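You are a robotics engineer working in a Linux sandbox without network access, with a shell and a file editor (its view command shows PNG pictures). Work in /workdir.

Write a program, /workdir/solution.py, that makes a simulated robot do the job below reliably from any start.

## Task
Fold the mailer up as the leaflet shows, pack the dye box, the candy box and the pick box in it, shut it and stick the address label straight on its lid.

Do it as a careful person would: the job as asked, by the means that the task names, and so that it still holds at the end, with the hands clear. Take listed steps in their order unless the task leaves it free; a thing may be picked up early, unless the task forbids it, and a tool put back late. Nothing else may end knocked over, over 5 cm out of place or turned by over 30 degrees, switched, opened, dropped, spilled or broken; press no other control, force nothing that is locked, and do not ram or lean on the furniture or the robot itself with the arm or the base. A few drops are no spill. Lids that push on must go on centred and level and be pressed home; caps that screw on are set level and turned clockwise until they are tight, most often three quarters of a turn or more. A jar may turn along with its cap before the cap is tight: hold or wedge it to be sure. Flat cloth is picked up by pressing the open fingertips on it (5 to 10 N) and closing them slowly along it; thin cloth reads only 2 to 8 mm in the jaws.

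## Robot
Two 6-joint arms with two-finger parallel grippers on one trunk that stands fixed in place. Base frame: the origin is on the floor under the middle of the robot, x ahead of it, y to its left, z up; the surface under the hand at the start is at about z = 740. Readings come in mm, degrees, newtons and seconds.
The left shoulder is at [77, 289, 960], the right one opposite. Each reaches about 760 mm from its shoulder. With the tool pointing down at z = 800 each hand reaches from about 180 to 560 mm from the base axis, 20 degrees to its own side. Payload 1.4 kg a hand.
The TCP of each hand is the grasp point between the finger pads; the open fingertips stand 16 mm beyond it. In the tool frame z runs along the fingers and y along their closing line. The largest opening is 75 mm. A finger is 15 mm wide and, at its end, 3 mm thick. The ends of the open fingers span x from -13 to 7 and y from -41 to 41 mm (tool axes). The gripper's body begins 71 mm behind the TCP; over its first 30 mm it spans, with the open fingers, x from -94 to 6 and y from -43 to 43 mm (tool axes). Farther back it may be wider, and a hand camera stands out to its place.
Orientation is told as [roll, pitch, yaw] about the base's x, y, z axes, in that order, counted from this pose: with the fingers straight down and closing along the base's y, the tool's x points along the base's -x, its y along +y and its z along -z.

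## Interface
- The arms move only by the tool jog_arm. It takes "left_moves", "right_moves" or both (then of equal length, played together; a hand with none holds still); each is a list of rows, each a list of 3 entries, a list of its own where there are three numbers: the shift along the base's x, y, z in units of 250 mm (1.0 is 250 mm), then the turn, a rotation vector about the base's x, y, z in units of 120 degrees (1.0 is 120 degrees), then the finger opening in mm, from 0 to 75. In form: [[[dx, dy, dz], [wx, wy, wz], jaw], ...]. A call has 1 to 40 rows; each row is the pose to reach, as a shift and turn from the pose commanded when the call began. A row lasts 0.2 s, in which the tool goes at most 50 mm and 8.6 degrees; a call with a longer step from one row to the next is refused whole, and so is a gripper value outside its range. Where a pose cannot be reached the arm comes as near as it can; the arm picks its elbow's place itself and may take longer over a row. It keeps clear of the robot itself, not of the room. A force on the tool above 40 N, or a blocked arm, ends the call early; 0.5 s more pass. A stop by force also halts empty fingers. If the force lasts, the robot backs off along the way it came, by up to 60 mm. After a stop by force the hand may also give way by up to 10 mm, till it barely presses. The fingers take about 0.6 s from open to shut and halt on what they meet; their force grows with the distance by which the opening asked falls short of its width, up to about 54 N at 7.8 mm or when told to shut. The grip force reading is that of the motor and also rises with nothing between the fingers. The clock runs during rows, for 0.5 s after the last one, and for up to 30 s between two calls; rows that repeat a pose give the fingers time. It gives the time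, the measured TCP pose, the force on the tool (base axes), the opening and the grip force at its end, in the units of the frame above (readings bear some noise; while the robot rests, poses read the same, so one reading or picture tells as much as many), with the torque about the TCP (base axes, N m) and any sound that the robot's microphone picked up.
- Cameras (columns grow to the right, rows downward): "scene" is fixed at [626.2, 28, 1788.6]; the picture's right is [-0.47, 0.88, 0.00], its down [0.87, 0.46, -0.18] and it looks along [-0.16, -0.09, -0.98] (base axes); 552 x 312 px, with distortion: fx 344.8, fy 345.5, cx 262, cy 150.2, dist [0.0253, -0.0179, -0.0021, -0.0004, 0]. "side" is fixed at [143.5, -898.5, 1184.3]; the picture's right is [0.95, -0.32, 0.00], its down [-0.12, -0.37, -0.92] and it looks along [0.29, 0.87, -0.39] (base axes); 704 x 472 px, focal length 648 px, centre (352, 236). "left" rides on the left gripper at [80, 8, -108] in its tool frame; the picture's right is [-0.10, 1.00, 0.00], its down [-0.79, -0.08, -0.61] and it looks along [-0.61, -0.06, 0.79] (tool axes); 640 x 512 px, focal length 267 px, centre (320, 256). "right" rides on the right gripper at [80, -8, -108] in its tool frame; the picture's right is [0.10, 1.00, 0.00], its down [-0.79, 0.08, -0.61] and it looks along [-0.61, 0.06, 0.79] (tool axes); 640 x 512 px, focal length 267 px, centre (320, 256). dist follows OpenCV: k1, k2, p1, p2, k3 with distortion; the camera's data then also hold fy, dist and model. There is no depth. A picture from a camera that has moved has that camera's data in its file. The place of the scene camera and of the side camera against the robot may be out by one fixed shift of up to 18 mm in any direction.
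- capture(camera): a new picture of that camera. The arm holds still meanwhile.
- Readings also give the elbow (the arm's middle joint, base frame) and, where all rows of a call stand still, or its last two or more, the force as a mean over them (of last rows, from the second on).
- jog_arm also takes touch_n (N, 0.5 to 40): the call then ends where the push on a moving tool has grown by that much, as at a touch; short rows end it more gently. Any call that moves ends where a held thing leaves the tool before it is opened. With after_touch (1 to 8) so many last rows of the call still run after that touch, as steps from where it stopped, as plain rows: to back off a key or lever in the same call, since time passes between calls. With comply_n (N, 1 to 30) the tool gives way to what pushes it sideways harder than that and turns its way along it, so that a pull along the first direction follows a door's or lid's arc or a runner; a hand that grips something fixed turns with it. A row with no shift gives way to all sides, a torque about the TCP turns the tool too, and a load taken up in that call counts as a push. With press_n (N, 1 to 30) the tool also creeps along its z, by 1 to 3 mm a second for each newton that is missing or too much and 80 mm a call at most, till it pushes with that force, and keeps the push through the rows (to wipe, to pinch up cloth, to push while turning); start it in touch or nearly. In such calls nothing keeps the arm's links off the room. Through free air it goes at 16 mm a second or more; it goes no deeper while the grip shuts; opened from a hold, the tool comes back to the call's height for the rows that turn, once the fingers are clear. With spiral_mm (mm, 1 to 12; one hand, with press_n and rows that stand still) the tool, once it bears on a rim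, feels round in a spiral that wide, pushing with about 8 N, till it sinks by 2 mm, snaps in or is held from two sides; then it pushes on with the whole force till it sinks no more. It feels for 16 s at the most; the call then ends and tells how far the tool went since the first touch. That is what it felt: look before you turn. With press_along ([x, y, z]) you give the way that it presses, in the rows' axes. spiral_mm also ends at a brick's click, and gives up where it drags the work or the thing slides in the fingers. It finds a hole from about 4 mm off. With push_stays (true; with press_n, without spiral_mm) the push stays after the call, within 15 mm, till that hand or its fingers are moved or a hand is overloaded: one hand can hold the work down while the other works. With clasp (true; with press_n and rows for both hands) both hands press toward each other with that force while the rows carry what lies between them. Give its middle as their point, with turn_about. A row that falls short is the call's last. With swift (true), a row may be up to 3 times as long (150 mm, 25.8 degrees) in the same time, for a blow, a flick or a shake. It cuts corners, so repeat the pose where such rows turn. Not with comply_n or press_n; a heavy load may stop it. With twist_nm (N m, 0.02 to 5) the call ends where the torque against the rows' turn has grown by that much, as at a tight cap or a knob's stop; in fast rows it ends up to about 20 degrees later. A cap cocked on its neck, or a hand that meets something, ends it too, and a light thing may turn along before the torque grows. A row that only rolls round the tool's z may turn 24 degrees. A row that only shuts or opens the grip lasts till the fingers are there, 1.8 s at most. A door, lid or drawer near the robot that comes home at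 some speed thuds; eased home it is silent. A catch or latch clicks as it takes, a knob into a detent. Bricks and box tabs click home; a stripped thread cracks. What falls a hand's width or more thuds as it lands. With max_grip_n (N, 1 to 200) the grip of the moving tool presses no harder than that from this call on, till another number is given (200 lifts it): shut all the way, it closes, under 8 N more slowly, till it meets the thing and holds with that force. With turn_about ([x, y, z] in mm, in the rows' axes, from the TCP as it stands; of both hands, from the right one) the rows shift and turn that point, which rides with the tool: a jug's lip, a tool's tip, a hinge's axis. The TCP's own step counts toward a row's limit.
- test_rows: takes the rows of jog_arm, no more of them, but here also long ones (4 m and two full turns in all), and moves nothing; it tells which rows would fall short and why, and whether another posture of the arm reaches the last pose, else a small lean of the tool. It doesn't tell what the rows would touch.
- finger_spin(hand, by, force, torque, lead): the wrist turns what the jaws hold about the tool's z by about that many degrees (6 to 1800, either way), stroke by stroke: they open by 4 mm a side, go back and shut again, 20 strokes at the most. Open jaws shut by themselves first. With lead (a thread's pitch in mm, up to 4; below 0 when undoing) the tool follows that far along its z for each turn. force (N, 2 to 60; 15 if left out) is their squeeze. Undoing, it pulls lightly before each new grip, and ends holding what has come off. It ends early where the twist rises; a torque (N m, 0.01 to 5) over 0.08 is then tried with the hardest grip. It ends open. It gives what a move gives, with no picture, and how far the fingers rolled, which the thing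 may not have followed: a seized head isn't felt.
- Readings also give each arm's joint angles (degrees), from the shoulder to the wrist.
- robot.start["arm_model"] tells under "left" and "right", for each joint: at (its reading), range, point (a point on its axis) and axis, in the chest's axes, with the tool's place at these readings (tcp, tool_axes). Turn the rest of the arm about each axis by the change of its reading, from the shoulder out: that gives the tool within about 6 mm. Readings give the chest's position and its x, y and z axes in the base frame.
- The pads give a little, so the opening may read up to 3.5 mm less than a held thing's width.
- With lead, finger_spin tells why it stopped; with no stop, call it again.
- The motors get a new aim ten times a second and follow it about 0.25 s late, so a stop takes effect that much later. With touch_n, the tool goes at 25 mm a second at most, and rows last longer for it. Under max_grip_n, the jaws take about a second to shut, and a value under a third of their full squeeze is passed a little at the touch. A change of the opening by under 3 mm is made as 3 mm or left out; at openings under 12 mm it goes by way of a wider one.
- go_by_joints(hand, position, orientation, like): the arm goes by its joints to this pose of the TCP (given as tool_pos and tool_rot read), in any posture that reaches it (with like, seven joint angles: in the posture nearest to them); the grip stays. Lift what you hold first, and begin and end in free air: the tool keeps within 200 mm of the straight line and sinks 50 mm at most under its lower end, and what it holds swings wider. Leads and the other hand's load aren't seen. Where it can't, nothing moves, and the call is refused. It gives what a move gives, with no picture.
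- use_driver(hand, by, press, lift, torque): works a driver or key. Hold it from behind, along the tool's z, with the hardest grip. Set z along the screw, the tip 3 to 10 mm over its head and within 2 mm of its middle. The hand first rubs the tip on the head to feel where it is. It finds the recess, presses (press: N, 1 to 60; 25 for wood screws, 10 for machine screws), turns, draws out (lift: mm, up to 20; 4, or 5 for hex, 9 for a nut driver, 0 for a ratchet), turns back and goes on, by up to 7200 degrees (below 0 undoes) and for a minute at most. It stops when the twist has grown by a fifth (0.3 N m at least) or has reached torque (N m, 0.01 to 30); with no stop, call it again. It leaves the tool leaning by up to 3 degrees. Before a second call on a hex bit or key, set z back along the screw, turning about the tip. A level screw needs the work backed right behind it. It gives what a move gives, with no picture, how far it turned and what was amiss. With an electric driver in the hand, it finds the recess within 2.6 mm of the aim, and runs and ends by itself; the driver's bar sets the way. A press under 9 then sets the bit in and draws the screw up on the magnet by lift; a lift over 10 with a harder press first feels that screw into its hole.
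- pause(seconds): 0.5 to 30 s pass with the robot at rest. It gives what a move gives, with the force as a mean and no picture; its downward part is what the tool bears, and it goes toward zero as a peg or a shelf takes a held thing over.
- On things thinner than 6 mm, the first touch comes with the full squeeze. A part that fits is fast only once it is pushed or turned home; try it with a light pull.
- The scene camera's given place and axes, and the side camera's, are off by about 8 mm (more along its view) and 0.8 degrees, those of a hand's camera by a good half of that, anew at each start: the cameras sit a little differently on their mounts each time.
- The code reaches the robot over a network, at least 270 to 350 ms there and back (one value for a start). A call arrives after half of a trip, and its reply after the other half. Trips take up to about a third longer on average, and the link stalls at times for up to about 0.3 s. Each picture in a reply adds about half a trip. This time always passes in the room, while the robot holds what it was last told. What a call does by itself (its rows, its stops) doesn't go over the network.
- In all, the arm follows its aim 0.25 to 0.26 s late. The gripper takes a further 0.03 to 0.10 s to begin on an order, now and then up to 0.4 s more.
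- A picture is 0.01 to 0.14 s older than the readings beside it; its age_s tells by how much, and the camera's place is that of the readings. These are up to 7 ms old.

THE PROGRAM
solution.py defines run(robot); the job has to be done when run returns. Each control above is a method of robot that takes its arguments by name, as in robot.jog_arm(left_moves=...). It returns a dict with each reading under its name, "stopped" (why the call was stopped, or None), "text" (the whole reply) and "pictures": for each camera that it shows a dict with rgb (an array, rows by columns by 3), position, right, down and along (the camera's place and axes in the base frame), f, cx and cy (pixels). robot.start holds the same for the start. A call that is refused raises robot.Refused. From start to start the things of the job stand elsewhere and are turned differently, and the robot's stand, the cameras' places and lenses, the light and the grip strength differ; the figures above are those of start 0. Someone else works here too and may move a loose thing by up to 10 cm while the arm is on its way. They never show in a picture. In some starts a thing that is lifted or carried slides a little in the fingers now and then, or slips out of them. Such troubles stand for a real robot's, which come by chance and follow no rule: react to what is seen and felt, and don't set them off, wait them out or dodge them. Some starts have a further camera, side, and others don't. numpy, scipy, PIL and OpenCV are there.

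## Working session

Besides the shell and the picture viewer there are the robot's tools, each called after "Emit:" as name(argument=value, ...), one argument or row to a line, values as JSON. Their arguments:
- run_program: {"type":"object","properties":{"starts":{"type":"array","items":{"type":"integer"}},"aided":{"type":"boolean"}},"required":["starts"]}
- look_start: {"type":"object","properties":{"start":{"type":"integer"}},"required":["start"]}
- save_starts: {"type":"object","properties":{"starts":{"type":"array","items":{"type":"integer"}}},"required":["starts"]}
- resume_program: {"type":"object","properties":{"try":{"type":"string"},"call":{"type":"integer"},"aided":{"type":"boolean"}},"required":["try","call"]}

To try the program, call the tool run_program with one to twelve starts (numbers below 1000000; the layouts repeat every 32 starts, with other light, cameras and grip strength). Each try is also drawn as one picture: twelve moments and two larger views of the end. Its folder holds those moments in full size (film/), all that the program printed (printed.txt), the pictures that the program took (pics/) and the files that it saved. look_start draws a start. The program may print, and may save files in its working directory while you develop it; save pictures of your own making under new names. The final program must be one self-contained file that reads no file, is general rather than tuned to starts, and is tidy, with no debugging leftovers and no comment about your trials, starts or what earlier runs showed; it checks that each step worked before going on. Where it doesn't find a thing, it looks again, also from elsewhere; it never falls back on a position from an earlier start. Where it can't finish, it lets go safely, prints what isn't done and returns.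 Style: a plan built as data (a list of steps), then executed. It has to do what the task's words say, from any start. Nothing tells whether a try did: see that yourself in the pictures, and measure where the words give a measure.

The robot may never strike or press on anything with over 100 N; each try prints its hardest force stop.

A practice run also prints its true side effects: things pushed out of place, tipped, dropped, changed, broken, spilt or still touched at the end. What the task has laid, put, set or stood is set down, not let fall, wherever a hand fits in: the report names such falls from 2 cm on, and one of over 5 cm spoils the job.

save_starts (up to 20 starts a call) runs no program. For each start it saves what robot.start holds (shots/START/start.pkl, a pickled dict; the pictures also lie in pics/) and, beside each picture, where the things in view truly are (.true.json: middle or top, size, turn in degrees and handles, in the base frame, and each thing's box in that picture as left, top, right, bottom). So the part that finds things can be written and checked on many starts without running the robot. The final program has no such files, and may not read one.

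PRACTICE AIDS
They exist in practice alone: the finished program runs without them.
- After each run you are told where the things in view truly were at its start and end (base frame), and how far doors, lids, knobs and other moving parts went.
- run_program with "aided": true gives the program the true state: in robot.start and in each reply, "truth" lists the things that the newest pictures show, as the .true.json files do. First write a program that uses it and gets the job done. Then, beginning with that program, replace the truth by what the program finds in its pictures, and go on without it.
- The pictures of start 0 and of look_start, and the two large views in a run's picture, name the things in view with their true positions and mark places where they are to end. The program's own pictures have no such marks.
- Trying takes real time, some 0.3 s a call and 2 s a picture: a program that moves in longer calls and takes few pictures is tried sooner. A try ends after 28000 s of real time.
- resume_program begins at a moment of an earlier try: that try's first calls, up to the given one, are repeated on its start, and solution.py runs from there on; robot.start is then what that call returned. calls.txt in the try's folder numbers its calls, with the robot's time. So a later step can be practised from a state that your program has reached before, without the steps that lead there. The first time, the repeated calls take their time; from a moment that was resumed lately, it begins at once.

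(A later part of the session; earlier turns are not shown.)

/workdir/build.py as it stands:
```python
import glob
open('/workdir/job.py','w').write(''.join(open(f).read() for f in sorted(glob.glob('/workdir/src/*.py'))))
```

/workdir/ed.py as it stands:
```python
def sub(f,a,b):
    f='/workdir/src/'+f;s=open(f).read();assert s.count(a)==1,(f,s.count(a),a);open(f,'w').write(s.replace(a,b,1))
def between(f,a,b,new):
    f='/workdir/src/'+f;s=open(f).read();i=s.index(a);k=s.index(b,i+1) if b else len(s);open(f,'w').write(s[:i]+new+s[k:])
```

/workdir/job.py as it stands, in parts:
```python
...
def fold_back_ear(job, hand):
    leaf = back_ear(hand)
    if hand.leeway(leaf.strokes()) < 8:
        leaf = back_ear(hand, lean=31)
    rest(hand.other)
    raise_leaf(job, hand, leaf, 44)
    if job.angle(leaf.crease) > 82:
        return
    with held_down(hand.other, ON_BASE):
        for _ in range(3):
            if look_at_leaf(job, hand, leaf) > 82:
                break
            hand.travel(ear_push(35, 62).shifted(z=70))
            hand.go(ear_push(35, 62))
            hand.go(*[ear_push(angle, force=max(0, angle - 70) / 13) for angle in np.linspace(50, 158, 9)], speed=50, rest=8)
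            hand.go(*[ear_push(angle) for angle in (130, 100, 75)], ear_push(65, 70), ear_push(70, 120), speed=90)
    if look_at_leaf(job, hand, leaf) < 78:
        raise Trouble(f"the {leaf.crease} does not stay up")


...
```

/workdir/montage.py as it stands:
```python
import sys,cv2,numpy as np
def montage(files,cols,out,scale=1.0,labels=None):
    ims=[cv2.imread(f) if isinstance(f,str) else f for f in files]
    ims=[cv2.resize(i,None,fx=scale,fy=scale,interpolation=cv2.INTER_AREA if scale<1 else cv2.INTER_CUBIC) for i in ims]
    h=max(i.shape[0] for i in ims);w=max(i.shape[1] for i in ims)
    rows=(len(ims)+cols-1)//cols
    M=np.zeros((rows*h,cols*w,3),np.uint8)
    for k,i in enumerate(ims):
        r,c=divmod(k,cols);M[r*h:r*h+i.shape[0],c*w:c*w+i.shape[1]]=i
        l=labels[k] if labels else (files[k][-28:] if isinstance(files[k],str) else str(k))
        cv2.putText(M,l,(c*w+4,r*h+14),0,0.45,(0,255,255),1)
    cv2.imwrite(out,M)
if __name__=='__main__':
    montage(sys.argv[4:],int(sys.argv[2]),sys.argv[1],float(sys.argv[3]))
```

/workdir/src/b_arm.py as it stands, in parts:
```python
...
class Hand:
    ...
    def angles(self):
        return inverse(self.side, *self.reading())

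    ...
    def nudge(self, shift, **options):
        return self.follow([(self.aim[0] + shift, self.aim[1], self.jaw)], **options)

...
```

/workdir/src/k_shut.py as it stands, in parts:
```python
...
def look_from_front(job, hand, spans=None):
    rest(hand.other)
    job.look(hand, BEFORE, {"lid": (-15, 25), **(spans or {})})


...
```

View /workdir/v/a.png

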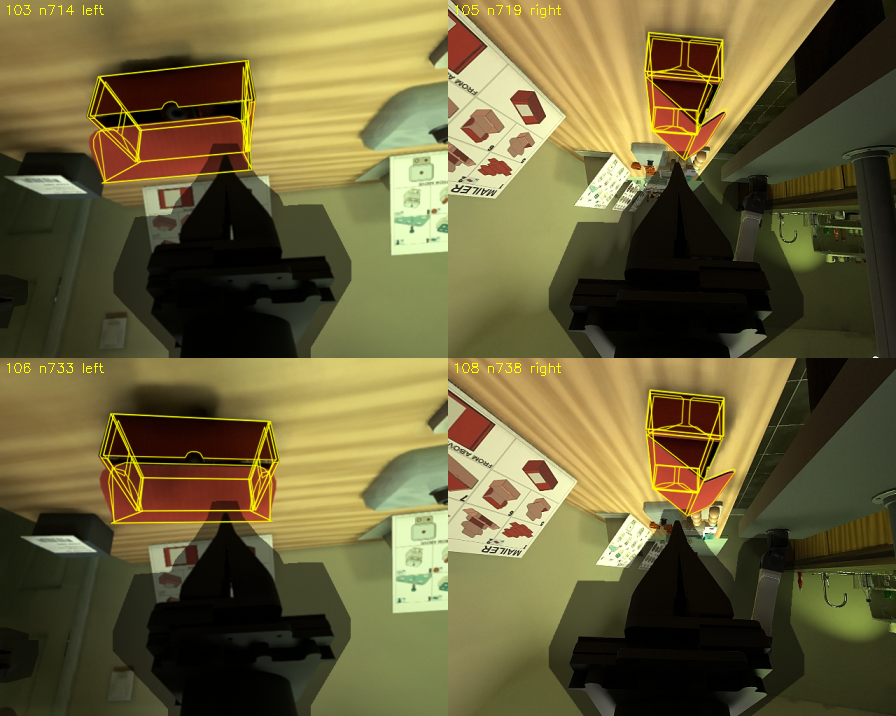

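```bash
cd /workdir; ls; wc -l src/*.py; cat src/k_shut.py src/z_plan.py
```

```text
__pycache__
build.py
calfit.py
chk.py
cl.py
comp.py
dev.py
dry.py
e1.py
ed.py
ev.py
exp.py
exp2.py
exp3.py
exp4.py
geo.py
job.py
kin.py
lib.py
montage.py
ms.py
off.py
old
ops.py
ops2.py
ops3.py
ops4.py
ops5.py
ops6.py
ops7.py
ops8.py
ops9.py
palm.py
pics
probe_an.py
rect.py
reg.py
regress.py
rig.py
runs
scenes.py
shots
solution.py
solution_fallback.py
src
st.py
start0
states
survey.py
t.py
t1.py
t2.py
t3.py
t4.py
t5.py
tabs.py
tops.py
truths.py
v
vis.py
   121 src/a_geometry.py
   386 src/b_arm.py
   126 src/c_mailer.py
   272 src/d_view.py
   127 src/d_view2.py
   109 src/e_rig.py
   129 src/f_survey.py
   107 src/g_place.py
   149 src/h_fold.py
   378 src/i_fold.py
   308 src/j_pack.py
   179 src/k_shut.py
   111 src/l_label.py
    67 src/z_plan.py
  2569 total


# ---------------------------------------------------------------- shutting the lid

LID_HINGE = vec(0, 59, 71.6)
LID_LENGTH = 114.4
AGAINST_FRONT = Spot((0, -63, 30), rx(32) @ ry(35) @ rz(90))
AGAINST_BACK = Spot((15, 67, 45), ry(62))


def wing_push(angle, lid=59.0, radius=40):
    """One finger behind the standing lid, the other against the back of a wing."""
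    across = np.interp(angle, (0, 90, 150), (3.4, 2, HALF))
    u, v = vec(92.5, lid) + radius * polar(-angle) + across * polar(90 - angle)
    jaw = max(0, lid + HALF + np.interp(angle, (100, 135), (12, 0)) - v)
    return Spot((u, v, 138), ry(68) @ rz(90), jaw, (-np.interp(angle, (0, 90, 160), (0, 5, 3)), 0, 0), -1)


def flap_hold(flap, lid, jaw=0):
    """The fingers on both faces of the tuck flap. Both angles count from upright, toward the robot."""
    return Spot(LID_HINGE + (45, 0, 0) + rx(lid) @ (0, 0, LID_LENGTH) + rx(flap) @ (0, 0, 36), rx(flap) @ ry(45) @ rz(90), jaw)


def flap_push(angle, lid, above=0):
    """One finger behind the lid, the other on top of the folded flap."""
    point = rx(angle) @ (0, HALF, 44)
    jaw = HALF + np.interp(angle, (60, 110), (8, 0)) - point[1]
    tip = LID_HINGE + (25, 0, 0) + rx(lid) @ (point + (0, 0, LID_LENGTH + above + 2.5))
    return Spot(tip, rx(lid) @ ry(25) @ rz(90), jaw, (0, 0, -np.interp(angle, (50, 100, 150), (0, 9, 7))), -1)


def tucking(lid, flap, back, radius, force=0, spare=0, above=0):
    """One finger on the lid so far from the flap's crease, the other on the flap, which they keep folded."""
    along = polar(lid + 90)
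    crease = LID_HINGE[1:] + LID_LENGTH * along
    on_flap = crease + radius * polar(lid + flap + 90) + HALF * polar(lid + flap)
    span = crease - back * along + (HALF + spare) * polar(lid) - on_flap
    turn = rx(math.degrees(math.atan2(span[1], span[0]))) @ ry(12 + 13 * max(0, 1 - lid / 40)) @ rz(90)
    return Spot((10, *(on_flap + above * along)), turn, np.hypot(*span), (0, 0, -force), -1)


def on_lid(lid, v, force, back, jaw=72):
    """The far finger on the lid."""
    return Spot((10, v, 74 + (59 - v) * math.tan(math.radians(90 - lid))), rx(back) @ ry(12) @ rz(90), jaw, (0, 0, -force), 1)


def closing_work(job):
    left, right = job.rig.hands
    each = [ON_FRONT, wing_push(-12, radius=80), wing_push(-22), wing_push(158)]
    shutting = [flap_hold(0, 0).backed(60), flap_hold(78, -20), flap_push(60, 0, 25), tucking(0, 90, 0, 44, above=20),
                tucking(67, 112, 43, 36)]
    return packing_work(job) + done_by(left, each + [AGAINST_FRONT]) + done_by(right, each + shutting) + labelling_work(job)


def lid_lean(job):
    return job.angle("lid") + job.angle("back wall") - 90


@contextmanager
def held_by_front(hand):
    """The hand holds the mailer by its front wall meanwhile."""
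    take_wall(hand, ON_FRONT, 85)
    yield
    release_wall(hand)


def look_from_front(job, hand, spans=None):
    rest(hand.other)
    job.look(hand, BEFORE, {"lid": (-15, 25), **(spans or {})})


def fold_wing(job, hand):
    """Bends a wing of the lid well beyond upright, so that it stays standing."""
    crease = f"{hand.name} lid wing"
    for _ in range(5):
        look_from_front(job, hand.other, {crease: (-15, 110)})
        angle = job.angle(crease)
        if angle > 76:
            return
        if bring_mailer(job):
            continue
        with held_by_front(hand.other):
            job.look(hand, BESIDE, {"lid": (-15, 25)})
            lid = 59 - 66.4 * math.tan(math.radians(lid_lean(job)))
            hand.travel(wing_push(angle - 12, lid, 85))
            hand.go(wing_push(angle - 22, lid), speed=80, rest=1)
            hand.go(*[wing_push(turned, lid) for turned in np.linspace(angle - 10, 90, 8)], speed=40, rest=1)
            hand.go(*[wing_push(turned, lid) for turned in np.linspace(100, 160, 7)], speed=30, rest=8)
            hand.go(*[wing_push(turned, lid) for turned in np.linspace(160, 70, 7)], wing_push(60, lid, 70), speed=50, rest=1)
            hand.nudge((0, 0, 60), speed=120)
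            job.mailer.angles[crease] = 88
            rest(hand)
    raise Trouble(f"the {crease} does not stay folded")


def fold_flap(job):
    hand = job.rig.right
    look_from_front(job, hand.other)
    with held_by_front(hand.other):
        for _ in range(5):
            job.look(hand, BESIDE, {"lid": (-15, 25), "tuck flap": (-15, 110)})
            lid, flap = lid_lean(job), job.angle("tuck flap")
            if flap > 78:
                rest(hand)
                return
            if flap < 45:
                around = flap_hold(lid + flap, lid, 44)
                hand.travel(around.backed(70))
                hand.go(around, speed=80, rest=1)
                hand.pinch(flap_hold(lid + flap, lid))
                hand.go(*[flap_hold(*angles) for angles in np.linspace((lid + flap, lid), (78, lid - 20), 8)], rest=8)
                hand.go(*[flap_hold(*angles) for angles in np.linspace((78, lid - 20), (52, 0), 4)])
                hand.grip(30)
                hand.go(flap_hold(52, 0, 30).backed(70))
                job.mailer.angles["tuck flap"] = 58
            else:
                hand.travel(flap_push(flap, lid, 50))
                hand.go(flap_push(flap, lid, 25))
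                hand.go(*[flap_push(turned, lid) for turned in np.linspace(flap, 150, 10)], speed=30, rest=6)
                hand.go(*[flap_push(turned, lid) for turned in np.linspace(150, 70, 7)], flap_push(70, lid, 40), speed=60)
                job.mailer.angles["tuck flap"] = 84
        raise Trouble("the tuck flap does not stay folded")


def lid_lowering(start, end):
    return [tucking(lid, 113, 20 + 0.35 * lid, 44 - 0.1 * lid, 5) for lid in np.linspace(start, end, 5)]


def take_lid(job, hand):
    """Sets one finger on the lid and folds the flap further with the other."""
    lid, flap = lid_lean(job), min(90, job.angle("tuck flap"))
    hand.travel(tucking(lid, flap, 0, 44, spare=10, above=50))
    hand.go(tucking(lid, flap, 0, 44, spare=10, above=15))
    hand.go(tucking(lid, flap + 10, 10, 44, 3, 8), tucking(lid, 108, 17, 44, 5, 4), tucking(lid, 113, 20, 44, 5), speed=30, rest=2)


def tuck_in(job, hand):
    """Brings the lid down with its flap held folded, and lets the flap go once it is behind the front wall."""
    hand.go(*lid_lowering(lid_lean(job), 55), speed=40, rest=1)
    hand.go(*[tucking(lid, 112, 20 + 0.35 * lid, 44 - 0.12 * lid, 5) for lid in (61, 67)], speed=30, rest=1)
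    hand.go(*[on_lid(lid, -5, 6, back, jaw) for lid, back, jaw in np.linspace((68.5, 23, 48), (70, 11, 72), 8)], speed=30, rest=1)
    hand.go(on_lid(80, -10, 5, 5), on_lid(90, -12, 14, 0), speed=30, rest=3)
    hand.nudge((0, 0, 60), speed=120)
    job.mailer.angles.update({"lid": 90, "tuck flap": 90})


def shut_from_upright(job):
    """The right hand shuts the lid. While the lid's crease resists, the left one keeps the mailer from sliding forward."""
    left, right = job.rig.hands
    take_lid(job, right)
    left.travel(AGAINST_FRONT.backed(50))
    left.go(AGAINST_FRONT, speed=60, rest=1)
    right.go(*lid_lowering(lid_lean(job), 34), speed=40, rest=1)
    job.mailer.angles["lid"] = 34
    left.go(*[AGAINST_FRONT.shifted(*shift) for shift in ((0, -28, -10), (90, -28, -10), (160, -20, 50))], speed=120)
    rest(left)
    tuck_in(job, right)


def shut_from_ajar(job):
    """The left hand shuts a lid that is already bent, while the right one keeps the mailer from sliding back."""
    left, right = job.rig.hands
    right.travel(AGAINST_BACK.shifted(v=12, z=80))
    right.go(AGAINST_BACK.shifted(v=12), AGAINST_BACK, speed=60, rest=1)
    take_lid(job, left)
    tuck_in(job, left)
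    right.go(AGAINST_BACK.shifted(v=12), AGAINST_BACK.shifted(v=12, z=80), speed=80)


def shut_lid(job):
    left, right = job.rig.hands
    for _ in range(4):
        look_from_front(job, left, {"lid": (-15, 95)})
        rest(left)
        job.look(right, ASIDE, {"lid": (-15, 95), "tuck flap": (50, 110)})
        if job.angle("lid") > 85:
            return
        (shut_from_ajar if job.angle("lid") > 25 else shut_from_upright)(job)
    raise Trouble("the lid does not stay shut")


# ---------------------------------------------------------------- the plan

PLAN = [
    ("look round", survey, ()),
    ("lay the blank out", lay_out, ()),
    ("fold the right back ear", fold_back_ear, ("right",)),
    ("crease the right inner wall", crease_inner_wall, ("right",)),
    ("fold the left back ear", fold_back_ear, ("left",)),
    ("crease the left inner wall", crease_inner_wall, ("left",)),
    ("crease the front wall", crease_front_wall, ()),
    ("fold the front wall", fold_front_wall, ()),
    ("fold the right front ear", fold_front_ear, ("right",)),
    ("fold the left front ear", fold_front_ear, ("left",)),
    ("lift the back wall", raise_back_wall, ("left", BACK_WALL[1])),
    ("raise the back wall", raise_back_wall, ("right", BACK_WALL[2])),
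    ("stand the back wall up", raise_back_wall, ("left", BACK_WALL[3])),
    ("set the back wall upright", set_back_wall_upright, ()),
    ("roll the right wall", fold_right_wall, ()),
    ("roll the left wall", fold_left_wall, ()),
    ("pack the dye box", pack_box, ("dye box",)),
    ("pack the candy box", pack_box, ("candy box",)),
    ("pack the pick box", pack_box, ("pick box",)),
    ("fold the right wing", fold_wing, ("right",)),
    ("fold the left wing", fold_wing, ("left",)),
    ("fold the tuck flap", fold_flap, ()),
    ("shut the lid", shut_lid, ()),
    ("take the label", take_label, ()),
    ("stick the label on", stick_label, ()),
    ("press the label down", press_label, ()),
]


def let_go(job):
    """Opens the fingers a little and takes the hands up, clear of the work, but for one that keeps the back wall up."""
    for hand in job.rig.hands:
        for _ in range(0 if hand is job.keeper else 3):
            try:
                hand.nudge((0, 0, 4), speed=20, max_grip_n=200)
                hand.leave(min(75, hand.opening + 28), np.clip(180 - hand.spot().tip[2], 1, 70))
                rest(hand)
                break
            except Trouble as trouble:
                print(f"While letting go: {trouble}")


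def perform(job, title, action, arguments, attempts=3):
    """Does one step of the plan, and begins it anew if it goes wrong. Tells whether it is done."""
    for _ in range(attempts):
        try:
            action(job, *[getattr(job.rig, str(argument), argument) for argument in arguments])
            return True
        except Trouble as trouble:
            print(f"Could not {title}: {trouble}")
            let_go(job)
    return False


def run(robot):
    job = Job(robot)
    for index, step in enumerate(PLAN):
        if not perform(job, *step):
            job.keeper = None
            let_go(job)
            print("Not done:", ", ".join(title for title, _, _ in PLAN[index:]))
            return
```

```bash
cd /workdir; cat > /tmp/e.py <<'EOF'
import sys; sys.path.insert(0,'/workdir')
from ed import *
sub('k_shut.py','''    hand.nudge((0, 0, 60), speed=120)
    job.mailer.angles.update({"lid": 90, "tuck flap": 90})''','''    hand.nudge((0, 0, 60), speed=120)
    hand.nudge((0, 0, 50), speed=120)
    job.mailer.angles.update({"lid": 90, "tuck flap": 90})''')
sub('k_shut.py','''    for _ in range(4):
        look_from_front(job, left, {"lid": (-15, 95)})''','''    for _ in range(3):
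        look_from_front(job, left, {"lid": (-15, 95)})''')
EOF
python3 /tmp/e.py; python3 build.py; cat src/b_arm.py; (timeout 200 python3 dry.py 5 2>&1 | tail -15)
```

```text
# ---------------------------------------------------------------- arms

TIP = 16.0                                              # fingertips beyond the TCP
WRIST = vec(44, 0, 166.3)                               # the TCP from the wrist, in tool axes
CAMERA_PITCH = 37.7
DOWN = (0, 0, -1)
LEVEL = np.diag([-1.0, 1.0, -1.0])                      # tool axes at roll, pitch, yaw = 0
PLAIN = vec((0, -1, 0), (-1, 0, 0), (0, 0, -1))         # the same in a frame at a yaw of -90
JOINT_RANGE = vec((-148, 173), (-88, 118), (22, 175), (-88, 88), (2, 178), (-118, 118))
STIFFNESS = vec(320, 320, 320, 36, 15, 12)              # N m per radian
SAG = vec(0, 1.5, 0.8, 3.1, 8.0, 1.7)                   # bend beyond the readings, per metre of the hand's lever
FOOT = corners((120, 170), range(-450, 451, 30), (TABLE + 70, TABLE + 118))     # the robot's foot, which the arms keep off
FINGER = ((16, -5.5, 2), (-6, -29, 5.5), (-28, -56, 14), (-44, -94, 23), (-55, -94, 24.5))  # z, least x, thickness


def forward(side, angles):
    """TCP, tool axes, joint points and joint axes of the left (side 1) or right (side -1) arm."""
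    y = 300 * side
    points = vec((60, y, 960), (80, y, 960), (80, y, 1224), (20, y, 1469), (20, y, 1543), (20, y, 1543))
    axes = vec((0, 0, -side), (0, 1, 0), (0, 1, 0), (0, 1, 0), (-side, 0, 0), (0, 1, 0))
    turn, shift = UPRIGHT, np.zeros(3)
    for i, angle in enumerate(angles):
        step = rotation(axes[i] * angle)
        placed = turn @ points[i] + shift
        axes[i], turn = turn @ axes[i], turn @ step
        shift, points[i] = placed - turn @ points[i], placed
    return turn @ vec(64, 133.7 * side, 1543) + shift, turn @ vec((1, 0, 0), (0, 0, -side), (0, side, 0)), points, axes


def inverse(side, position, axes):
    """Joint angles for a tool pose, or None beyond the arm's length."""
    wx, wy, wz = (position - axes @ WRIST - (60, 300 * side, 960)).tolist()
    (xx, yx, zx), (xy, yy, zy), (xz, yz, zz) = axes.tolist()
    swing = math.atan2(wy, wx)
    cos, sin = math.cos(swing), math.sin(swing)
    pitch = math.atan2(zx * cos + zy * sin, zz) % math.tau
    out, up = math.hypot(wx, wy) - 20 - 74 * math.sin(pitch), wz - 74 * math.cos(pitch)
    upper, fore = 264, math.hypot(60, 245)
    bend = (out ** 2 + up ** 2 - upper ** 2 - fore ** 2) / (2 * upper * fore)
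    if abs(bend) > 1:
        return None
    bend = math.acos(bend)
    shoulder = math.atan2(out, up) - math.atan2(fore * math.sin(bend), upper + fore * math.cos(bend))
    elbow = bend + math.atan2(60, 245)
    tilt = math.acos(max(-1, min(1, side * (zx * sin - zy * cos))))
    a, b, c = cos * math.cos(pitch), sin * math.cos(pitch), -math.sin(pitch)
    roll = side * math.atan2(a * yx + b * yy + c * yz, a * xx + b * xy + c * xz)
    return np.degrees((-side * swing, shoulder, elbow, pitch - shoulder - elbow, tilt, roll))


def leeway(side, position, axes):
    """How far the joints stay within their ranges."""
    angles = inverse(side, position, axes)
    if angles is None:
        return -60.0
    return min((angles - JOINT_RANGE[:, 0]).min(), (JOINT_RANGE[:, 1] - angles).min())


def within_reach(side, position, axes):
    """The pose itself, or the nearest one pitched or rolled about the fingertips that the arm reaches."""
    if leeway(side, position, axes) > 0.5:
        return position, axes
    tip = position + TIP * axes[:, 2]
    across = vec(300 * side - tip[1], tip[0] - 60, 0)
    for angle, way in itertools.product(range(1, 50), (0, 180, 90, 270, 45, 135, 225, 315)):
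        turned = rotation(angle * polar(way) @ (across / np.linalg.norm(across), axes[:, 2])) @ axes
        if leeway(side, tip - TIP * turned[:, 2], turned) > 0.5:
            return tip - TIP * turned[:, 2], turned
    raise OutOfReach("a pose is out of reach")


def levers(side, angles, point=None):
    """Joint torques in N m per newton at a point, or else at the hand's centre of mass."""
    position, axes, points, joint_axes = forward(side, angles)
    point = position - axes @ (30, 0, 85) if point is None else point
    return np.cross(joint_axes, (point - points) / 1000)


class Calibration:
    """How an arm truly stands: shift and turn of its base, joint offsets, shift and turn of its camera."""
    USUAL = vec(1.8, 0, -1, 0, -1, 0, 0, 0.2, 0.1, 0.1, 0, 0, 0, 0, 0, 0, 0, 0)
    SPREAD = vec(9, 2.5, 1, 0.35, 0.5, 0.4, 0.5, 0.5, 0.4, 1.9, 1.6, 2.8, 3, 3.5, 12, 0.4, 0.4, 0.4)

    def __init__(self, side, values=USUAL):
        self.side, self.values, self.offsets = side, values, values[6:12]
        self.mount = np.r_[ry(-CAMERA_PITCH) @ values[12:15], values[15:]]
        shoulder = vec(60, 300 * side, 960)
        self.turn = rotation(values[3:6])
        self.shift = values[:3] + shoulder - self.turn @ shoulder

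    def bend(self, angles):
        return self.offsets + SAG * (levers(self.side, angles) @ DOWN)

    def true_pose(self, angles):
        """TCP, tool axes and joint points at these joint readings."""
        position, axes, points, _ = forward(self.side, angles + self.bend(angles))
        return self.turn @ position + self.shift, self.turn @ axes, points @ self.turn.T + self.shift

    def readings(self, position, axes):
        """The joint readings at which the tool truly has this pose, or a near one."""
        angles = inverse(self.side, *within_reach(self.side, self.turn.T @ (position - self.shift), self.turn.T @ axes))
        return angles - self.bend(angles)

    def camera_pose(self, view):
        """Where the hand's camera truly was for a picture."""
        (read, read_axes), (position, axes, _) = forward(self.side, view.angles)[:2], self.true_pose(view.angles)
        position = position + axes @ (read_axes.T @ (view.given.position - read) + self.mount[:3])
        return position, axes @ rotation(self.mount[3:]) @ read_axes.T @ view.given.axes

    def fingertip_pixels(self, view):
        """Where the open fingertips show in a picture."""
        position, axes = forward(self.side, view.angles)[:2]
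        camera = view.given.moved(np.r_[axes @ self.mount[:3], axes @ self.mount[3:]])
        return camera.project(corners((6,), (-39.2, 39.2), (15.5,)) @ axes.T + position)


def gripper_parts(jaw):
    """The gripper as convex sets of points in tool axes: finger pieces, body, motor and camera."""
    parts = [np.vstack([corners((x, 6.5), (sign * jaw / 2, sign * (jaw / 2 + thick)), (z,)) for z, x, thick in pair])
             for pair in zip(FINGER, FINGER[1:]) for sign in (1, -1)]
    motor = vec(*[(*(30 * polar(angle) - (44, 0)), z) for angle in range(0, 360, 45) for z in (-81, -205)])
    return parts + [corners((-94, 7), (-43, 43), (-53, -81)), motor, corners((-15, 108), (-20, 20), (-106, -140))]


def gap(points, side, position, axes, jaw):
    """How far the gripper and the wrist's motor are from the nearest of these points; negative if one is within them."""
    half = max(43, jaw / 2 + 24)
    middles = vec((-11, 0, 5), (-25, 0, -17), (-44, 0, -54), (-44, 0, -160), (46, 0, -123))
    sizes = vec((18, jaw / 2 + 6, 11), (32, jaw / 2 + 14, 11), (51, half, 27), (30, 30, 80), (62, 20, 17))
    wrist = position - axes @ WRIST
    out = np.cross(axes[:, 2], (300 * side - wrist[1], wrist[0] - 60, 0))
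    out /= np.linalg.norm(out)
    motor = np.abs((points - wrist - 52 * out) @ np.c_[out, axes[:, 2], np.cross(out, axes[:, 2])]) - (52, 33, 33)
    beyond = np.vstack([motor, *(np.abs((points - position) @ axes - middles[:, None]) - sizes[:, None])])
    return (np.linalg.norm(np.maximum(beyond, 0), axis=1) + np.minimum(beyond.max(axis=1), 0)).min()


def between(start, end, step, turn_step):
    """Evenly spaced poses after one pose up to another."""
    shift, turn = end[0] - start[0], rotation_vector(end[1] @ start[1].T)
    count = math.ceil(max(np.linalg.norm(shift) / step, np.linalg.norm(turn) / turn_step, 1e-6))
    return [(start[0] + share * shift, rotation(share * turn) @ start[1]) for share in np.arange(1, count + 1) / count]


@dataclass
class Spot:
    """A pose of the hand, given by where a fingertip is."""
    tip: tuple
    turn: np.ndarray = None     # from fingers down, closing along u
    jaw: float = 0
    push: tuple = (0, 0, 0)     # force that the tip is to exert
    finger: int = 0             # which tip: 0 midway; unturned, 1 is the outer and -1 the inner one
    grip: float = None          # opening to ask for, where the card is to keep the fingers at jaw

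    def __post_init__(self):
        self.tip = np.array(self.tip, float)
        self.turn = UPRIGHT if self.turn is None else self.turn

    def shifted(self, u=0, v=0, z=0):
        return replace(self, tip=self.tip + (u, v, z))

    def backed(self, distance):
        """The same pose, drawn back along the fingers."""
        return replace(self, tip=self.tip + distance * self.turn[:, 2])

    def centred(self):
        """The same pose, given by the point between the fingertips."""
        return replace(self, tip=self.tip - self.turn[:, 0] * self.finger * self.jaw / 2, finger=0)

    def raised(self):
        """Higher by as much as a leaning fingertip's corner hangs below its middle."""
        return self.shifted(z=6 * abs(self.turn[2, 1]))

    def pressing(self, force):
        return replace(self, push=(0, 0, -force))

    def opened(self, jaw):
        return replace(self, jaw=jaw, grip=None)


class Hand:
    """One arm. It keeps track of its commanded pose and allows for the give of its joints."""

    def __init__(self, rig, name, frame):
        self.rig, self.name, self.frame = rig, name, frame
        self.side = 1 if name == "left" else -1
        self.mirror = np.diag([-self.side, 1.0, 1.0])
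        self.calibration, self.wood = Calibration(self.side), None
        self.slip = None    # where the fingers last lost what they held
        self.aim, self.sure, self.jaw = self.reading(), True, min(75.0, self.opening)

    @property
    def other(self):
        return self.rig.right if self.side == 1 else self.rig.left

    @property
    def opening(self):
        return self.rig.last[self.name + "_opening"]

    @property
    def force(self):
        return np.linalg.norm(self.rig.last[self.name + "_contact_force"])

    @contextmanager
    def working_in(self, frame):
        usual, self.frame = self.frame, frame
        try:
            yield
        finally:
            self.frame = usual

    def reading(self):
        turn = Rotation.from_euler("xyz", self.rig.last[self.name + "_tool_rot"], degrees=True).as_matrix()
        return vec(*self.rig.last[self.name + "_tool_pos"]), turn @ LEVEL

    def angles(self):
        return inverse(self.side, *self.reading())

    def true_pose(self):
        return self.calibration.true_pose(self.angles())

    def spot(self, finger=0):
        """Where the hand is now, in its frame."""
        position, axes = self.true_pose()[:2]
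        turn = self.mirror @ self.frame.axes.T @ axes @ np.diag([1, -self.side, 1]) @ PLAIN.T
        tip = self.mirror @ self.frame.to_local(position) + turn @ vec(finger * self.opening / 2, 0, -TIP)
        return Spot(tip, turn, self.opening, finger=finger, grip=self.jaw)

    def pose(self, spot, frame=None):
        """TCP and tool axes for a spot."""
        frame = frame or self.frame
        centre = spot.tip - spot.turn @ vec(spot.finger * spot.jaw / 2, 0, -TIP)
        axes = frame.axes @ self.mirror @ spot.turn @ PLAIN @ np.diag([1, -self.side, 1])
        return frame.to_base(self.mirror @ centre), axes

    def leeway(self, spots, frame=None):
        return min(leeway(self.side, *self.pose(spot, frame)) for spot in spots)

    def command(self, spot, frame=None):
        """The pose and opening to command so that the hand comes to the spot and pushes as it says."""
        frame = frame or self.frame
        angles = self.calibration.readings(*self.pose(spot, frame))
        position, axes = forward(self.side, angles)[:2]
        tip = position + axes @ (0, self.side * spot.finger * spot.jaw / 2, TIP)
        torque = levers(self.side, angles, tip) @ frame.axes @ self.mirror @ spot.push
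        position, axes = forward(self.side, angles + np.degrees(torque / STIFFNESS))[:2]
        return position, axes, spot.jaw if spot.grip is None else spot.grip

    def push(self):
        """The force that the fingertips exert, from how far the joints trail their command."""
        position, axes = self.reading()
        angles, aimed = self.angles(), inverse(self.side, *within_reach(self.side, *self.aim))
        weight = 1 / vec(1, 1, 1, 0.15, 0.1, 0.1)
        lever = levers(self.side, angles, position + TIP * axes[:, 2]) * weight[:, None]
        force = np.linalg.lstsq(lever, np.radians(aimed - angles) * STIFFNESS * weight, rcond=None)[0]
        return self.mirror @ self.frame.axes.T @ force

    def go(self, *spots, **options):
        return self.follow([self.command(spot) for spot in spots], **options)

    def risk(self, pose, jaw, obstacles):
        """Grows as a pose comes near to obstacles or to the ends of the joints' ranges."""
        return max(0, 25 - gap(obstacles, self.side, *pose, jaw)) ** 2 + 30 * max(0, 2 - leeway(self.side, *pose))

    def travel(self, spot, speed=240, rest=0):
        """Goes to a spot through free air, over or round the mailer and the other hand."""
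        mailer, obstacles = self.rig.mailer, self.rig.obstacles(self)
        start, goal, jaw = self.true_pose()[:2], self.pose(spot), max(spot.jaw, self.opening)

        def moved(pose, height, out=-np.inf, front=np.inf):
            u, v, z = self.mirror @ mailer.to_local(pose[0])
            return mailer.to_base(self.mirror @ (max(u, out), min(v, front), max(z, height))), pose[1]

        def cost(way):
            legs = list(zip([start] + way, way + [goal]))
            if max(np.linalg.norm(rotation_vector(a[1] @ b[1].T)) for a, b in legs) > 160:
                return np.inf
            return sum(self.risk(pose, jaw, obstacles) + 3 for leg in legs for pose in between(*leg, 30, 12))

        end = self.command(spot)
        halfway = forward(self.side, (self.angles() + self.calibration.readings(*goal)) / 2)[1]
        ways = [[], [((start[0] + goal[0]) / 2, halfway)]]
        for height in (120, 200, 260):
            first, last = moved(start, height), moved(goal, height)
            ways += [[first], [last], [first, last], [first, ((first[0] + last[0]) / 2, halfway), last],
                     [first, moved(start, height, 290), moved(goal, height, 290), last]]
            ways += [[first, (moved(start, height, 280, -50)[0], axes), last] for axes in (start[1], goal[1], halfway)]
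        vias = [(*forward(self.side, self.calibration.readings(*pose))[:2], self.jaw) for pose in min(ways, key=cost)]
        self.follow(vias + [end], speed=speed, rest=rest)
        if not self.sure:
            self.anchor()
            self.follow([end], speed=speed, rest=rest)

    def grip(self, jaw, rest=3, **options):
        return self.follow([(*self.aim, jaw)], rest=rest, **options)

    def nudge(self, shift, **options):
        return self.follow([(self.aim[0] + shift, self.aim[1], self.jaw)], **options)

    def follow(self, goals, speed=200, spin=40, rest=0, **options):
        """Moves through commanded poses, then stands still for so many rows. Returns what was heard."""
        rows = [(*within_reach(self.side, *pose), goal[2])
                for start, goal in zip([self.aim] + goals, goals) for pose in between(start, goal, speed / 5, spin / 5)]
        rows += rows[-1:] * rest
        heard = ""
        while rows:
            rows = [(*pose, rows[0][2]) for pose in between(self.aim, rows[0], 49, 8.4)[:-1]] + rows
            done = self.send(rows[:40], options)
            rows, heard = rows[done:], heard + str(self.rig.last.get("heard") or "")
        return heard

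    def send(self, rows, options):
        """One jog call. Returns how many of the rows are done."""
        start, start_axes = self.aim
        moves = [[((position - start) / 250).tolist(), (rotation_vector(axes @ start_axes.T) / 120).tolist(), float(jaw)]
                 for position, axes, jaw in rows]
        reply = self.rig.call("jog_arm", **{self.name + "_moves": moves}, **options)
        stopped = str(reply["stopped"] or "")
        row = re.search(r"row (\d+)", stopped)
        done = min(max(int(row.group(1)), 1), len(rows)) if row else len(rows)
        position, axes, self.jaw = rows[done - 1]
        reached = self.reading()
        if "press_n" in options:
            position, self.sure = vec(*position[:2], reached[0][2] - max(0, reply[self.name + "_contact_force"][2]) / 2), False
        self.aim = position, axes
        for hand in self.rig.hands if stopped else ():
            hand.aim, hand.sure = hand.reading(), False
        if "left the tool" in stopped:
            self.slip = Frame(*reached[0][:2])
        elif stopped:
            raise Trouble(f"the {self.name} hand was stopped: {stopped}")
        if "out of reach" in reply["text"]:
            short = max(np.linalg.norm(position - reached[0]), 2.5 * np.linalg.norm(rotation_vector(axes @ reached[1].T)))
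            self.aim, self.sure = reached if short > 14 else self.aim, False
            if short > 28:
                raise OutOfReach(f"the {self.name} hand does not get to where it is sent")
        return done

    def miss(self, spot, speed=60):
        """Goes to a spot in free air. Returns how far the joints' friction keeps the tip from it."""
        self.go(spot, speed=speed, rest=2)
        return np.clip(spot.tip - self.spot(spot.finger).tip, -7, 7)

    def settle(self, spot):
        """Lowers the fingertips till they press as the spot says. Returns how much higher than the spot that is."""
        height, touch = 3.0, [spot.pressing(0).shifted(z=-3)] * 2
        for _ in range(4):
            self.go(*touch, spot.shifted(z=height), speed=30, rest=1)
            excess, touch = spot.push[2] + max(-self.push()[2], self.force - 9) - 3, []
            if abs(excess) < 3:
                break
            height += np.clip(excess / 4, -3, 3)
        return height

    def pinch(self, spot, **options):
        """Shuts the fingers on card."""
        self.go(spot, rest=4, max_grip_n=200, **options)
        if self.opening < 1:
            raise Trouble(f"the {self.name} hand missed the card")

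    def swing(self, spots, force, frames=itertools.repeat(None), **options):
        """Moves on from the first spot through the others while it presses the work down on the table."""
        goals = [self.command(spot, frame) for spot, frame in zip(spots, frames)]
        sunk = vec(0, 0, self.aim[0][2] - goals[0][0][2])
        return self.follow([(position + sunk, axes, jaw) for position, axes, jaw in goals[1:]], speed=60, spin=25,
                           press_n=force, press_along=DOWN, **options)

    def leave(self, jaw=24, distance=90):
        """Lets go and draws back along the fingers, or upward if the robot's foot is near."""
        self.grip(jaw, max_grip_n=200)
        back = -distance * self.aim[1][:, 2]
        clear = gap(FOOT, self.side, self.aim[0] + back, self.aim[1], jaw) > 20
        with suppress(OutOfReach):
            self.nudge(back if clear else (0, 0, 0.8 * distance), speed=150, rest=1)
        self.anchor()

    def anchor(self):
        """Makes the commanded pose certain again after pressing. The hand has to be in free air."""
        position, axes = self.reading()
        angles = Rotation.from_matrix(axes @ LEVEL).as_euler("xyz", degrees=True)
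        with suppress(Trouble):
            self.rig.call("go_by_joints", hand=self.name, position=position.tolist(), orientation=angles.tolist(),
                          like=self.rig.last[self.name + "_joint angles"])
            self.aim, self.sure = (position, axes), True
== 5 calls 591 time 1177 cpu 64
  1 M393,-60,-90 clutter l park_box/move_box 4; slab l move_box/set_box_down 5
  15 M393,-90,-102 WRIST l fold_left_wall/grip 14; WRIST l fold_left_wall 11; card l rest/travel 7; WRIST r fold_left_wall/carry 9
  16 M393,-90,-102 WRIST l set_box_down/miss 11
  17 M393,-90,-102 WRIST l set_box_down/miss 12; WRIST l put_in_mailer/set_box_down 12
  19 M393,-90,-102 WRIST l held_by_front/take_wall 14; WRIST l take_wall/pinch 14
  21 M393,-90,-102 WRIST l held_by_front/take_wall 14; WRIST l take_wall/pinch 14; WRIST l release_wall/grip 11
  22 M393,-90,-102 other l shut_lid/shut_from_upright 21
  23 M393,-90,-102 clutter r take_label -5; clutter r take_label/peel -0
  24 M393,-90,-102 other r stick_label 12
```

```bash
cd /workdir; cat dev.py; cat build.py; cat off.py | head -80
```

```text
"""development wrapper: logging and truth (not part of the final program)"""
import sys,pickle,time,traceback,os,glob,re
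sys.path.insert(0,'/workdir')
import numpy as np
import job
from job import *
np.set_printoptions(precision=1,suppress=True,linewidth=200)
T={};NOW={};PICS=[];MOVES=[];LOOKS=[];N=[0];J=[None];CFG=dict(override=False,last=99,verbose=False,attempts=2)
RUN=os.path.basename(os.getcwd());START=int(RUN.split('start')[-1].split('_')[0]) if 'start' in RUN else -1
def short(n): return ''.join(w[0] for w in n.split()).upper()
_call=Rig.call
def call(self,control,**a):
    N[0]+=1
    r=_call(self,control,**a)
    read={k:v for k,v in self.last.items() if k not in('pictures','truth','text')}
    if control=='capture':
        NOW.clear()
        for t in r.get('truth') or []: T[t['name']]=NOW[t['name']]=t
        PICS.append(dict(cam=a['camera'],pic={k:v for k,v in r['pictures'][a['camera']].items() if k!='rgb'},read=read,n=N[0],truth=r.get('truth'),
                         png=cv2.imencode('.png',r['pictures'][a['camera']]['rgb'])[1],mailer=copy.deepcopy(J[0].mailer) if J[0] else None))
    else: MOVES.append(dict(n=N[0],control=control,kw={k:v for k,v in a.items() if not k.endswith('moves')},read=read,aim={h.name:h.aim for h in self.hands},
                            where=[f.name+':%d'%f.lineno for f in traceback.extract_stack()[-8:-1] if f.filename.endswith('job.py')]))
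    if r.get('heard') and 'click' not in r['heard']: print('   heard',N[0],r['heard'][:60])
    return r
Rig.call=call
def true_angles(src=None): return {k[7:]:t['now'] for k,t in (src or NOW).items() if k.startswith('mailer ') and 'now' in t}
_locate=job.locate
def locate(views,mailer,spans,*a,**k):
    t0=time.process_time();seen,share=_locate(views,mailer,spans,*a,**k);tr=true_angles()
    LOOKS.append(dict(pic=len(PICS)-1,prior=copy.deepcopy(mailer),spans=spans,args=(a,k),seen=copy.deepcopy(seen),share=share,cpu=time.process_time()-t0))
    bad=[n for n in spans if n in tr and abs(tr[n]-seen.angles[n])>5]
    if bad or share<.55 or CFG['verbose']: print('   look',len(PICS)-1,'n',N[0],'share %.2f'%share,' '.join('%s %.0f/%.0f'%(short(n),seen.angles[n],tr.get(n,np.nan)) for n in spans))
    if CFG['override']:
        for n in bad: seen.angles[n]=tr[n]
    return seen,share
job.locate=locate
def traced(name,show):
    f=getattr(job,name)
    def g(*a,**k):
        r=f(*a,**k);t=show(r,*a)
        if t: print('  ',name,'p%d'%(len(PICS)-1),t)
        return r
    setattr(job,name,g)
def rel(p,m): return p and (m.to_local(p.origin)[:2].round(1).tolist(),round(float(p.yaw-m.yaw),1))
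def true_label():
    l,m=T.get('address label'),T.get('mailer');return l and m and (rel(Frame(*l['centre'][:2],l['yaw']),Frame(*m['centre'][:2],m['yaw'])),l['centre'][2])
traced('sits_well',lambda r,*a:'' if r[0] else (a[2],float(r[1])));traced('drag_box',lambda r,j,h,n,b:(n,b,'%.0f,%.0f'%(j.boxes[n].x,j.boxes[n].y)));traced('bring_mailer',lambda r,j:r) if 0 else None
traced('find_label_over',lambda r,v,m,h:(rel(r,m),'true',true_label()))
_let_go=job.let_go
def let_go(j):
    print('   n',N[0],[f.name+':%d'%f.lineno for f in traceback.extract_tb(sys.exc_info()[2])][1:4])
    try: j.rig.call('capture',camera='scene')
    except Trouble: pass
    _let_go(j)
job.let_go=let_go
def save(**k):
    j=J[0];pickle.dump(dict(pics=PICS,moves=MOVES,looks=LOOKS,cal={h.name:h.calibration.values for h in j.rig.hands},wood={h.name:h.wood for h in j.rig.hands},**k),open('log.pkl','wb'))
def keep(j,i):
    robot,last=j.rig.robot,j.rig.last;j.rig.robot=None;j.rig.last={k:v for k,v in last.items() if k not in('pictures','truth')}
    os.makedirs('/workdir/states',exist_ok=True)
    pickle.dump((j,i,N[0],T),open('/workdir/states/%s_%02d_%d_%.1f.pkl'%(RUN,i,N[0],last['time']),'wb'));j.rig.robot,j.rig.last=robot,last
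def restore(robot):
    t=robot.start['time'];c=[]
    for f in glob.glob('/workdir/states/*_start%d_*.pkl'%START):
        c.append((abs(float(f[:-4].split('_')[-1])-t),f))
    f=min(c)[1];j,i,N[0],tt=pickle.load(open(f,'rb'));T.update(tt);j.rig.robot,j.rig.last=robot,robot.start
    print('resumed',os.path.basename(f),'dt %.1f'%min(c)[0]);return j,i
def state(j):
    m=j.mailer;t=T.get('mailer');s='M %.0f,%.0f,%.0f'%(m.x,m.y,m.yaw)
    if t: s+=' d%.0f,%.0f,%.0f'%(m.x-t['centre'][0],m.y-t['centre'][1],wrap(m.yaw-t['yaw']))
    return s
def main(robot,**cfg):
    CFG.update(cfg);first=0
    if robot.start['time']>1: j,first=restore(robot)
    else: j=Job(robot)
    J[0]=j;old=true_angles(T) if T else {};t0=time.time()
    try:
        for i,step in list(enumerate(PLAN))[first:CFG['last']+1]:
            if i>first: keep(j,i)
            if not perform(j,*step,attempts=CFG['attempts']): raise RuntimeError('step')
            new=true_angles(T) if T else {}
            line='%d %s n%d t%.0f %s %s'%(i,step[1].__name__,N[0],j.rig.last['time'],state(j),' '.join('%s=%.0f'%(short(k),v) for k,v in new.items() if abs(v-old.get(k,0))>3));old=new
            open('steps.txt','a').write(line+'\n');print('%d:n%d'%(i,N[0]),end=' ' if i<25 else '\n')
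        keep(j,i+1)
    except Exception as e:
        print('FAILED',i,'n',N[0],repr(e)[:250],[f.name+':%d'%f.lineno for f in traceback.extract_tb(e.__traceback__)][2:])
    for c in ('scene','side'):
        try: j.rig.call('capture',camera=c)
        except Trouble: pass
    print('end',state(j),' '.join('%s=%.0f'%(short(k),v) for k,v in true_angles(T).items() if abs(v)>3),'real %.0f'%(time.time()-t0));save()
def tell(j,tag,hand=None,cams=('side','scene'),only=None):
    a={}
    for c in cams:
        try: j.rig.call('capture',camera=c);a.update(true_angles())
        except Trouble: pass
    s=''
    if hand:
        sp=hand.spot();s='tip %s jaw %.1f g%.0f F %s'%(sp.tip.round(1),hand.opening,j.rig.last[hand.name+'_gripper_force'],vec(*j.rig.last[hand.name+'_contact_force']).round())
    t=T['mailer'];print(tag,'p%d'%(len(PICS)-1),s,'M',t['centre'],t['yaw'],' '.join('%s=%.0f'%(short(k),v) for k,v in sorted(a.items()) if abs(v)>3 and (only is None or any(o in k for o in only))))
import glob
open('/workdir/job.py','w').write(''.join(open(f).read() for f in sorted(glob.glob('/workdir/src/*.py'))))
"""offline helpers (development only)"""
import sys,pickle,glob,time
sys.path.insert(0,'/workdir')
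import numpy as np,cv2,job,truths
from job import *
from montage import montage
np.set_printoptions(precision=1,suppress=True,linewidth=200)
class Fake:
    class Refused(Exception): pass
    def __init__(s,read): s.start=read
    def capture(s,camera): return {**s.p['read'],'pictures':{camera:{'rgb':rgb(s.p),**s.p['pic']}}}
def rgb(p): return cv2.imdecode(p['png'],1) if 'png' in p else p['pic']['rgb']
def load(run): return pickle.load(open(glob.glob('/workdir/runs/%s/log.pkl'%run)[0],'rb'))
def rig_of(L=None,m=None,cal=True):
    read=L['pics'][0]['read'] if L else pickle.load(open('/workdir/shots/28/start.pkl','rb'))
    rig=Rig(Fake(read),m or Mailer())
    if L and 'cal' in L and cal:
        for h in rig.hands: h.calibration=Calibration(h.side,L['cal'][h.name]);h.wood=L.get('wood',{}).get(h.name)
    return rig
def view_of(rig,p):
    rig.robot.p=p;return rig.shoot(getattr(rig,p['cam'],None))
def true_blank(s):
    t=truths.truth(s%32)['mailer'];return Mailer(*t['centre'][:2],t['yaw'])
def drawn(view,polys,col=(0,255,255),im=None,s=1):
    if im is None:
        im=view.rgb[...,::-1].copy();im[view.open==0]//=2;im=cv2.resize(im,None,fx=s,fy=s,interpolation=cv2.INTER_CUBIC)
    for p in polys:
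        o=view.outline(p)
        if len(o): cv2.polylines(im,[(((o+.5)*s-.5)*8).astype(np.int32)],True,col,1,cv2.LINE_AA,3)
    return im
def survey108(s):
    L=load('108_start%d'%s);L['cal'],b=pickle.load(open('/workdir/v/cal108.pkl','rb'))[s];b=Mailer(*b);rig=rig_of(L,b)
    return rig,b,[view_of(rig,p) for p in L['pics'] if p['cam']!='scene']
def state(run,i):
    j,i,n,T=pickle.load(open(glob.glob('/workdir/states/%s_%02d_*.pkl'%(run,i))[0],'rb'));j.rig.robot=Fake(j.rig.last);return j
def angles(p): return {t['name'][7:]:t['now'] for t in p['truth'] or [] if t['name'].startswith('mailer ') and 'now' in t}
def moves(run,a,b,hand=None):
    """print the calls a..b: fingertip in the mailer's frame, push, opening"""
    L=load(run);rig=rig_of(L);ms=L['moves']
    for k,m in enumerate(ms):
        if a<=m['n']<=b:
            looks=[l for l in L['looks'] if L['pics'][l['pic']]['n']<m['n']]
            fr=looks[-1]['seen'] if looks else HOME;rig.last=m['read'];nxt=ms[min(k+1,len(ms)-1)];s=''
            for h in rig.hands:
                moved=k==0 or np.abs(vec(*m['read'][h.name+'_tool_pos'])-ms[k-1]['read'][h.name+'_tool_pos']).max()>.5 or abs(m['read'][h.name+'_opening']-ms[k-1]['read'][h.name+'_opening'])>.5
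                if (hand is None and moved) or h.name==hand:
                    h.frame=fr;h.aim=nxt['aim'][h.name];sp=h.spot()
                    s+=' %s tip %s jaw %.1f push %s F %s'%(h.name[0],sp.tip.round(1),h.opening,h.push().round(),vec(*m['read'][h.name+'_contact_force']).round())
            print(m['n'],'%.0f'%m['read']['time'],[w for w in m['where'] if w.split(':')[0] not in('go','follow','send','call')][-1],s,m['read'].get('heard') or '',str(m['read']['stopped'] or '')[:40])
def show_looks(run,pics,out='v/a.png',cols=2,scale=.8):
    L=load(run);rig=rig_of(L);ims=[]
    for i in pics:
        p=L['pics'][i];v=view_of(rig,p);ls=[l for l in L['looks'] if l['pic']==i]
        ims.append(drawn(v,(ls[0]['seen'] if ls else p['mailer']).polygons()) if p['cam'] in('left','right') else v.rgb[...,::-1].copy())
    montage(ims,cols,out,scale,['%d n%d %s'%(i,L['pics'][i]['n'],L['pics'][i]['cam']) for i in pics])
def looks(run):
    L=load(run)
    print(' | '.join('%d n%d %.2f '%(l['pic'],L['pics'][l['pic']]['n'],l['share'])+' '.join('%s %.0f/%.0f'%(''.join(w[0] for w in n.split()),l['seen'].angles[n],angles(L['pics'][l['pic']]).get(n,np.nan)) for n in l['spans']) for l in L['looks']))
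```

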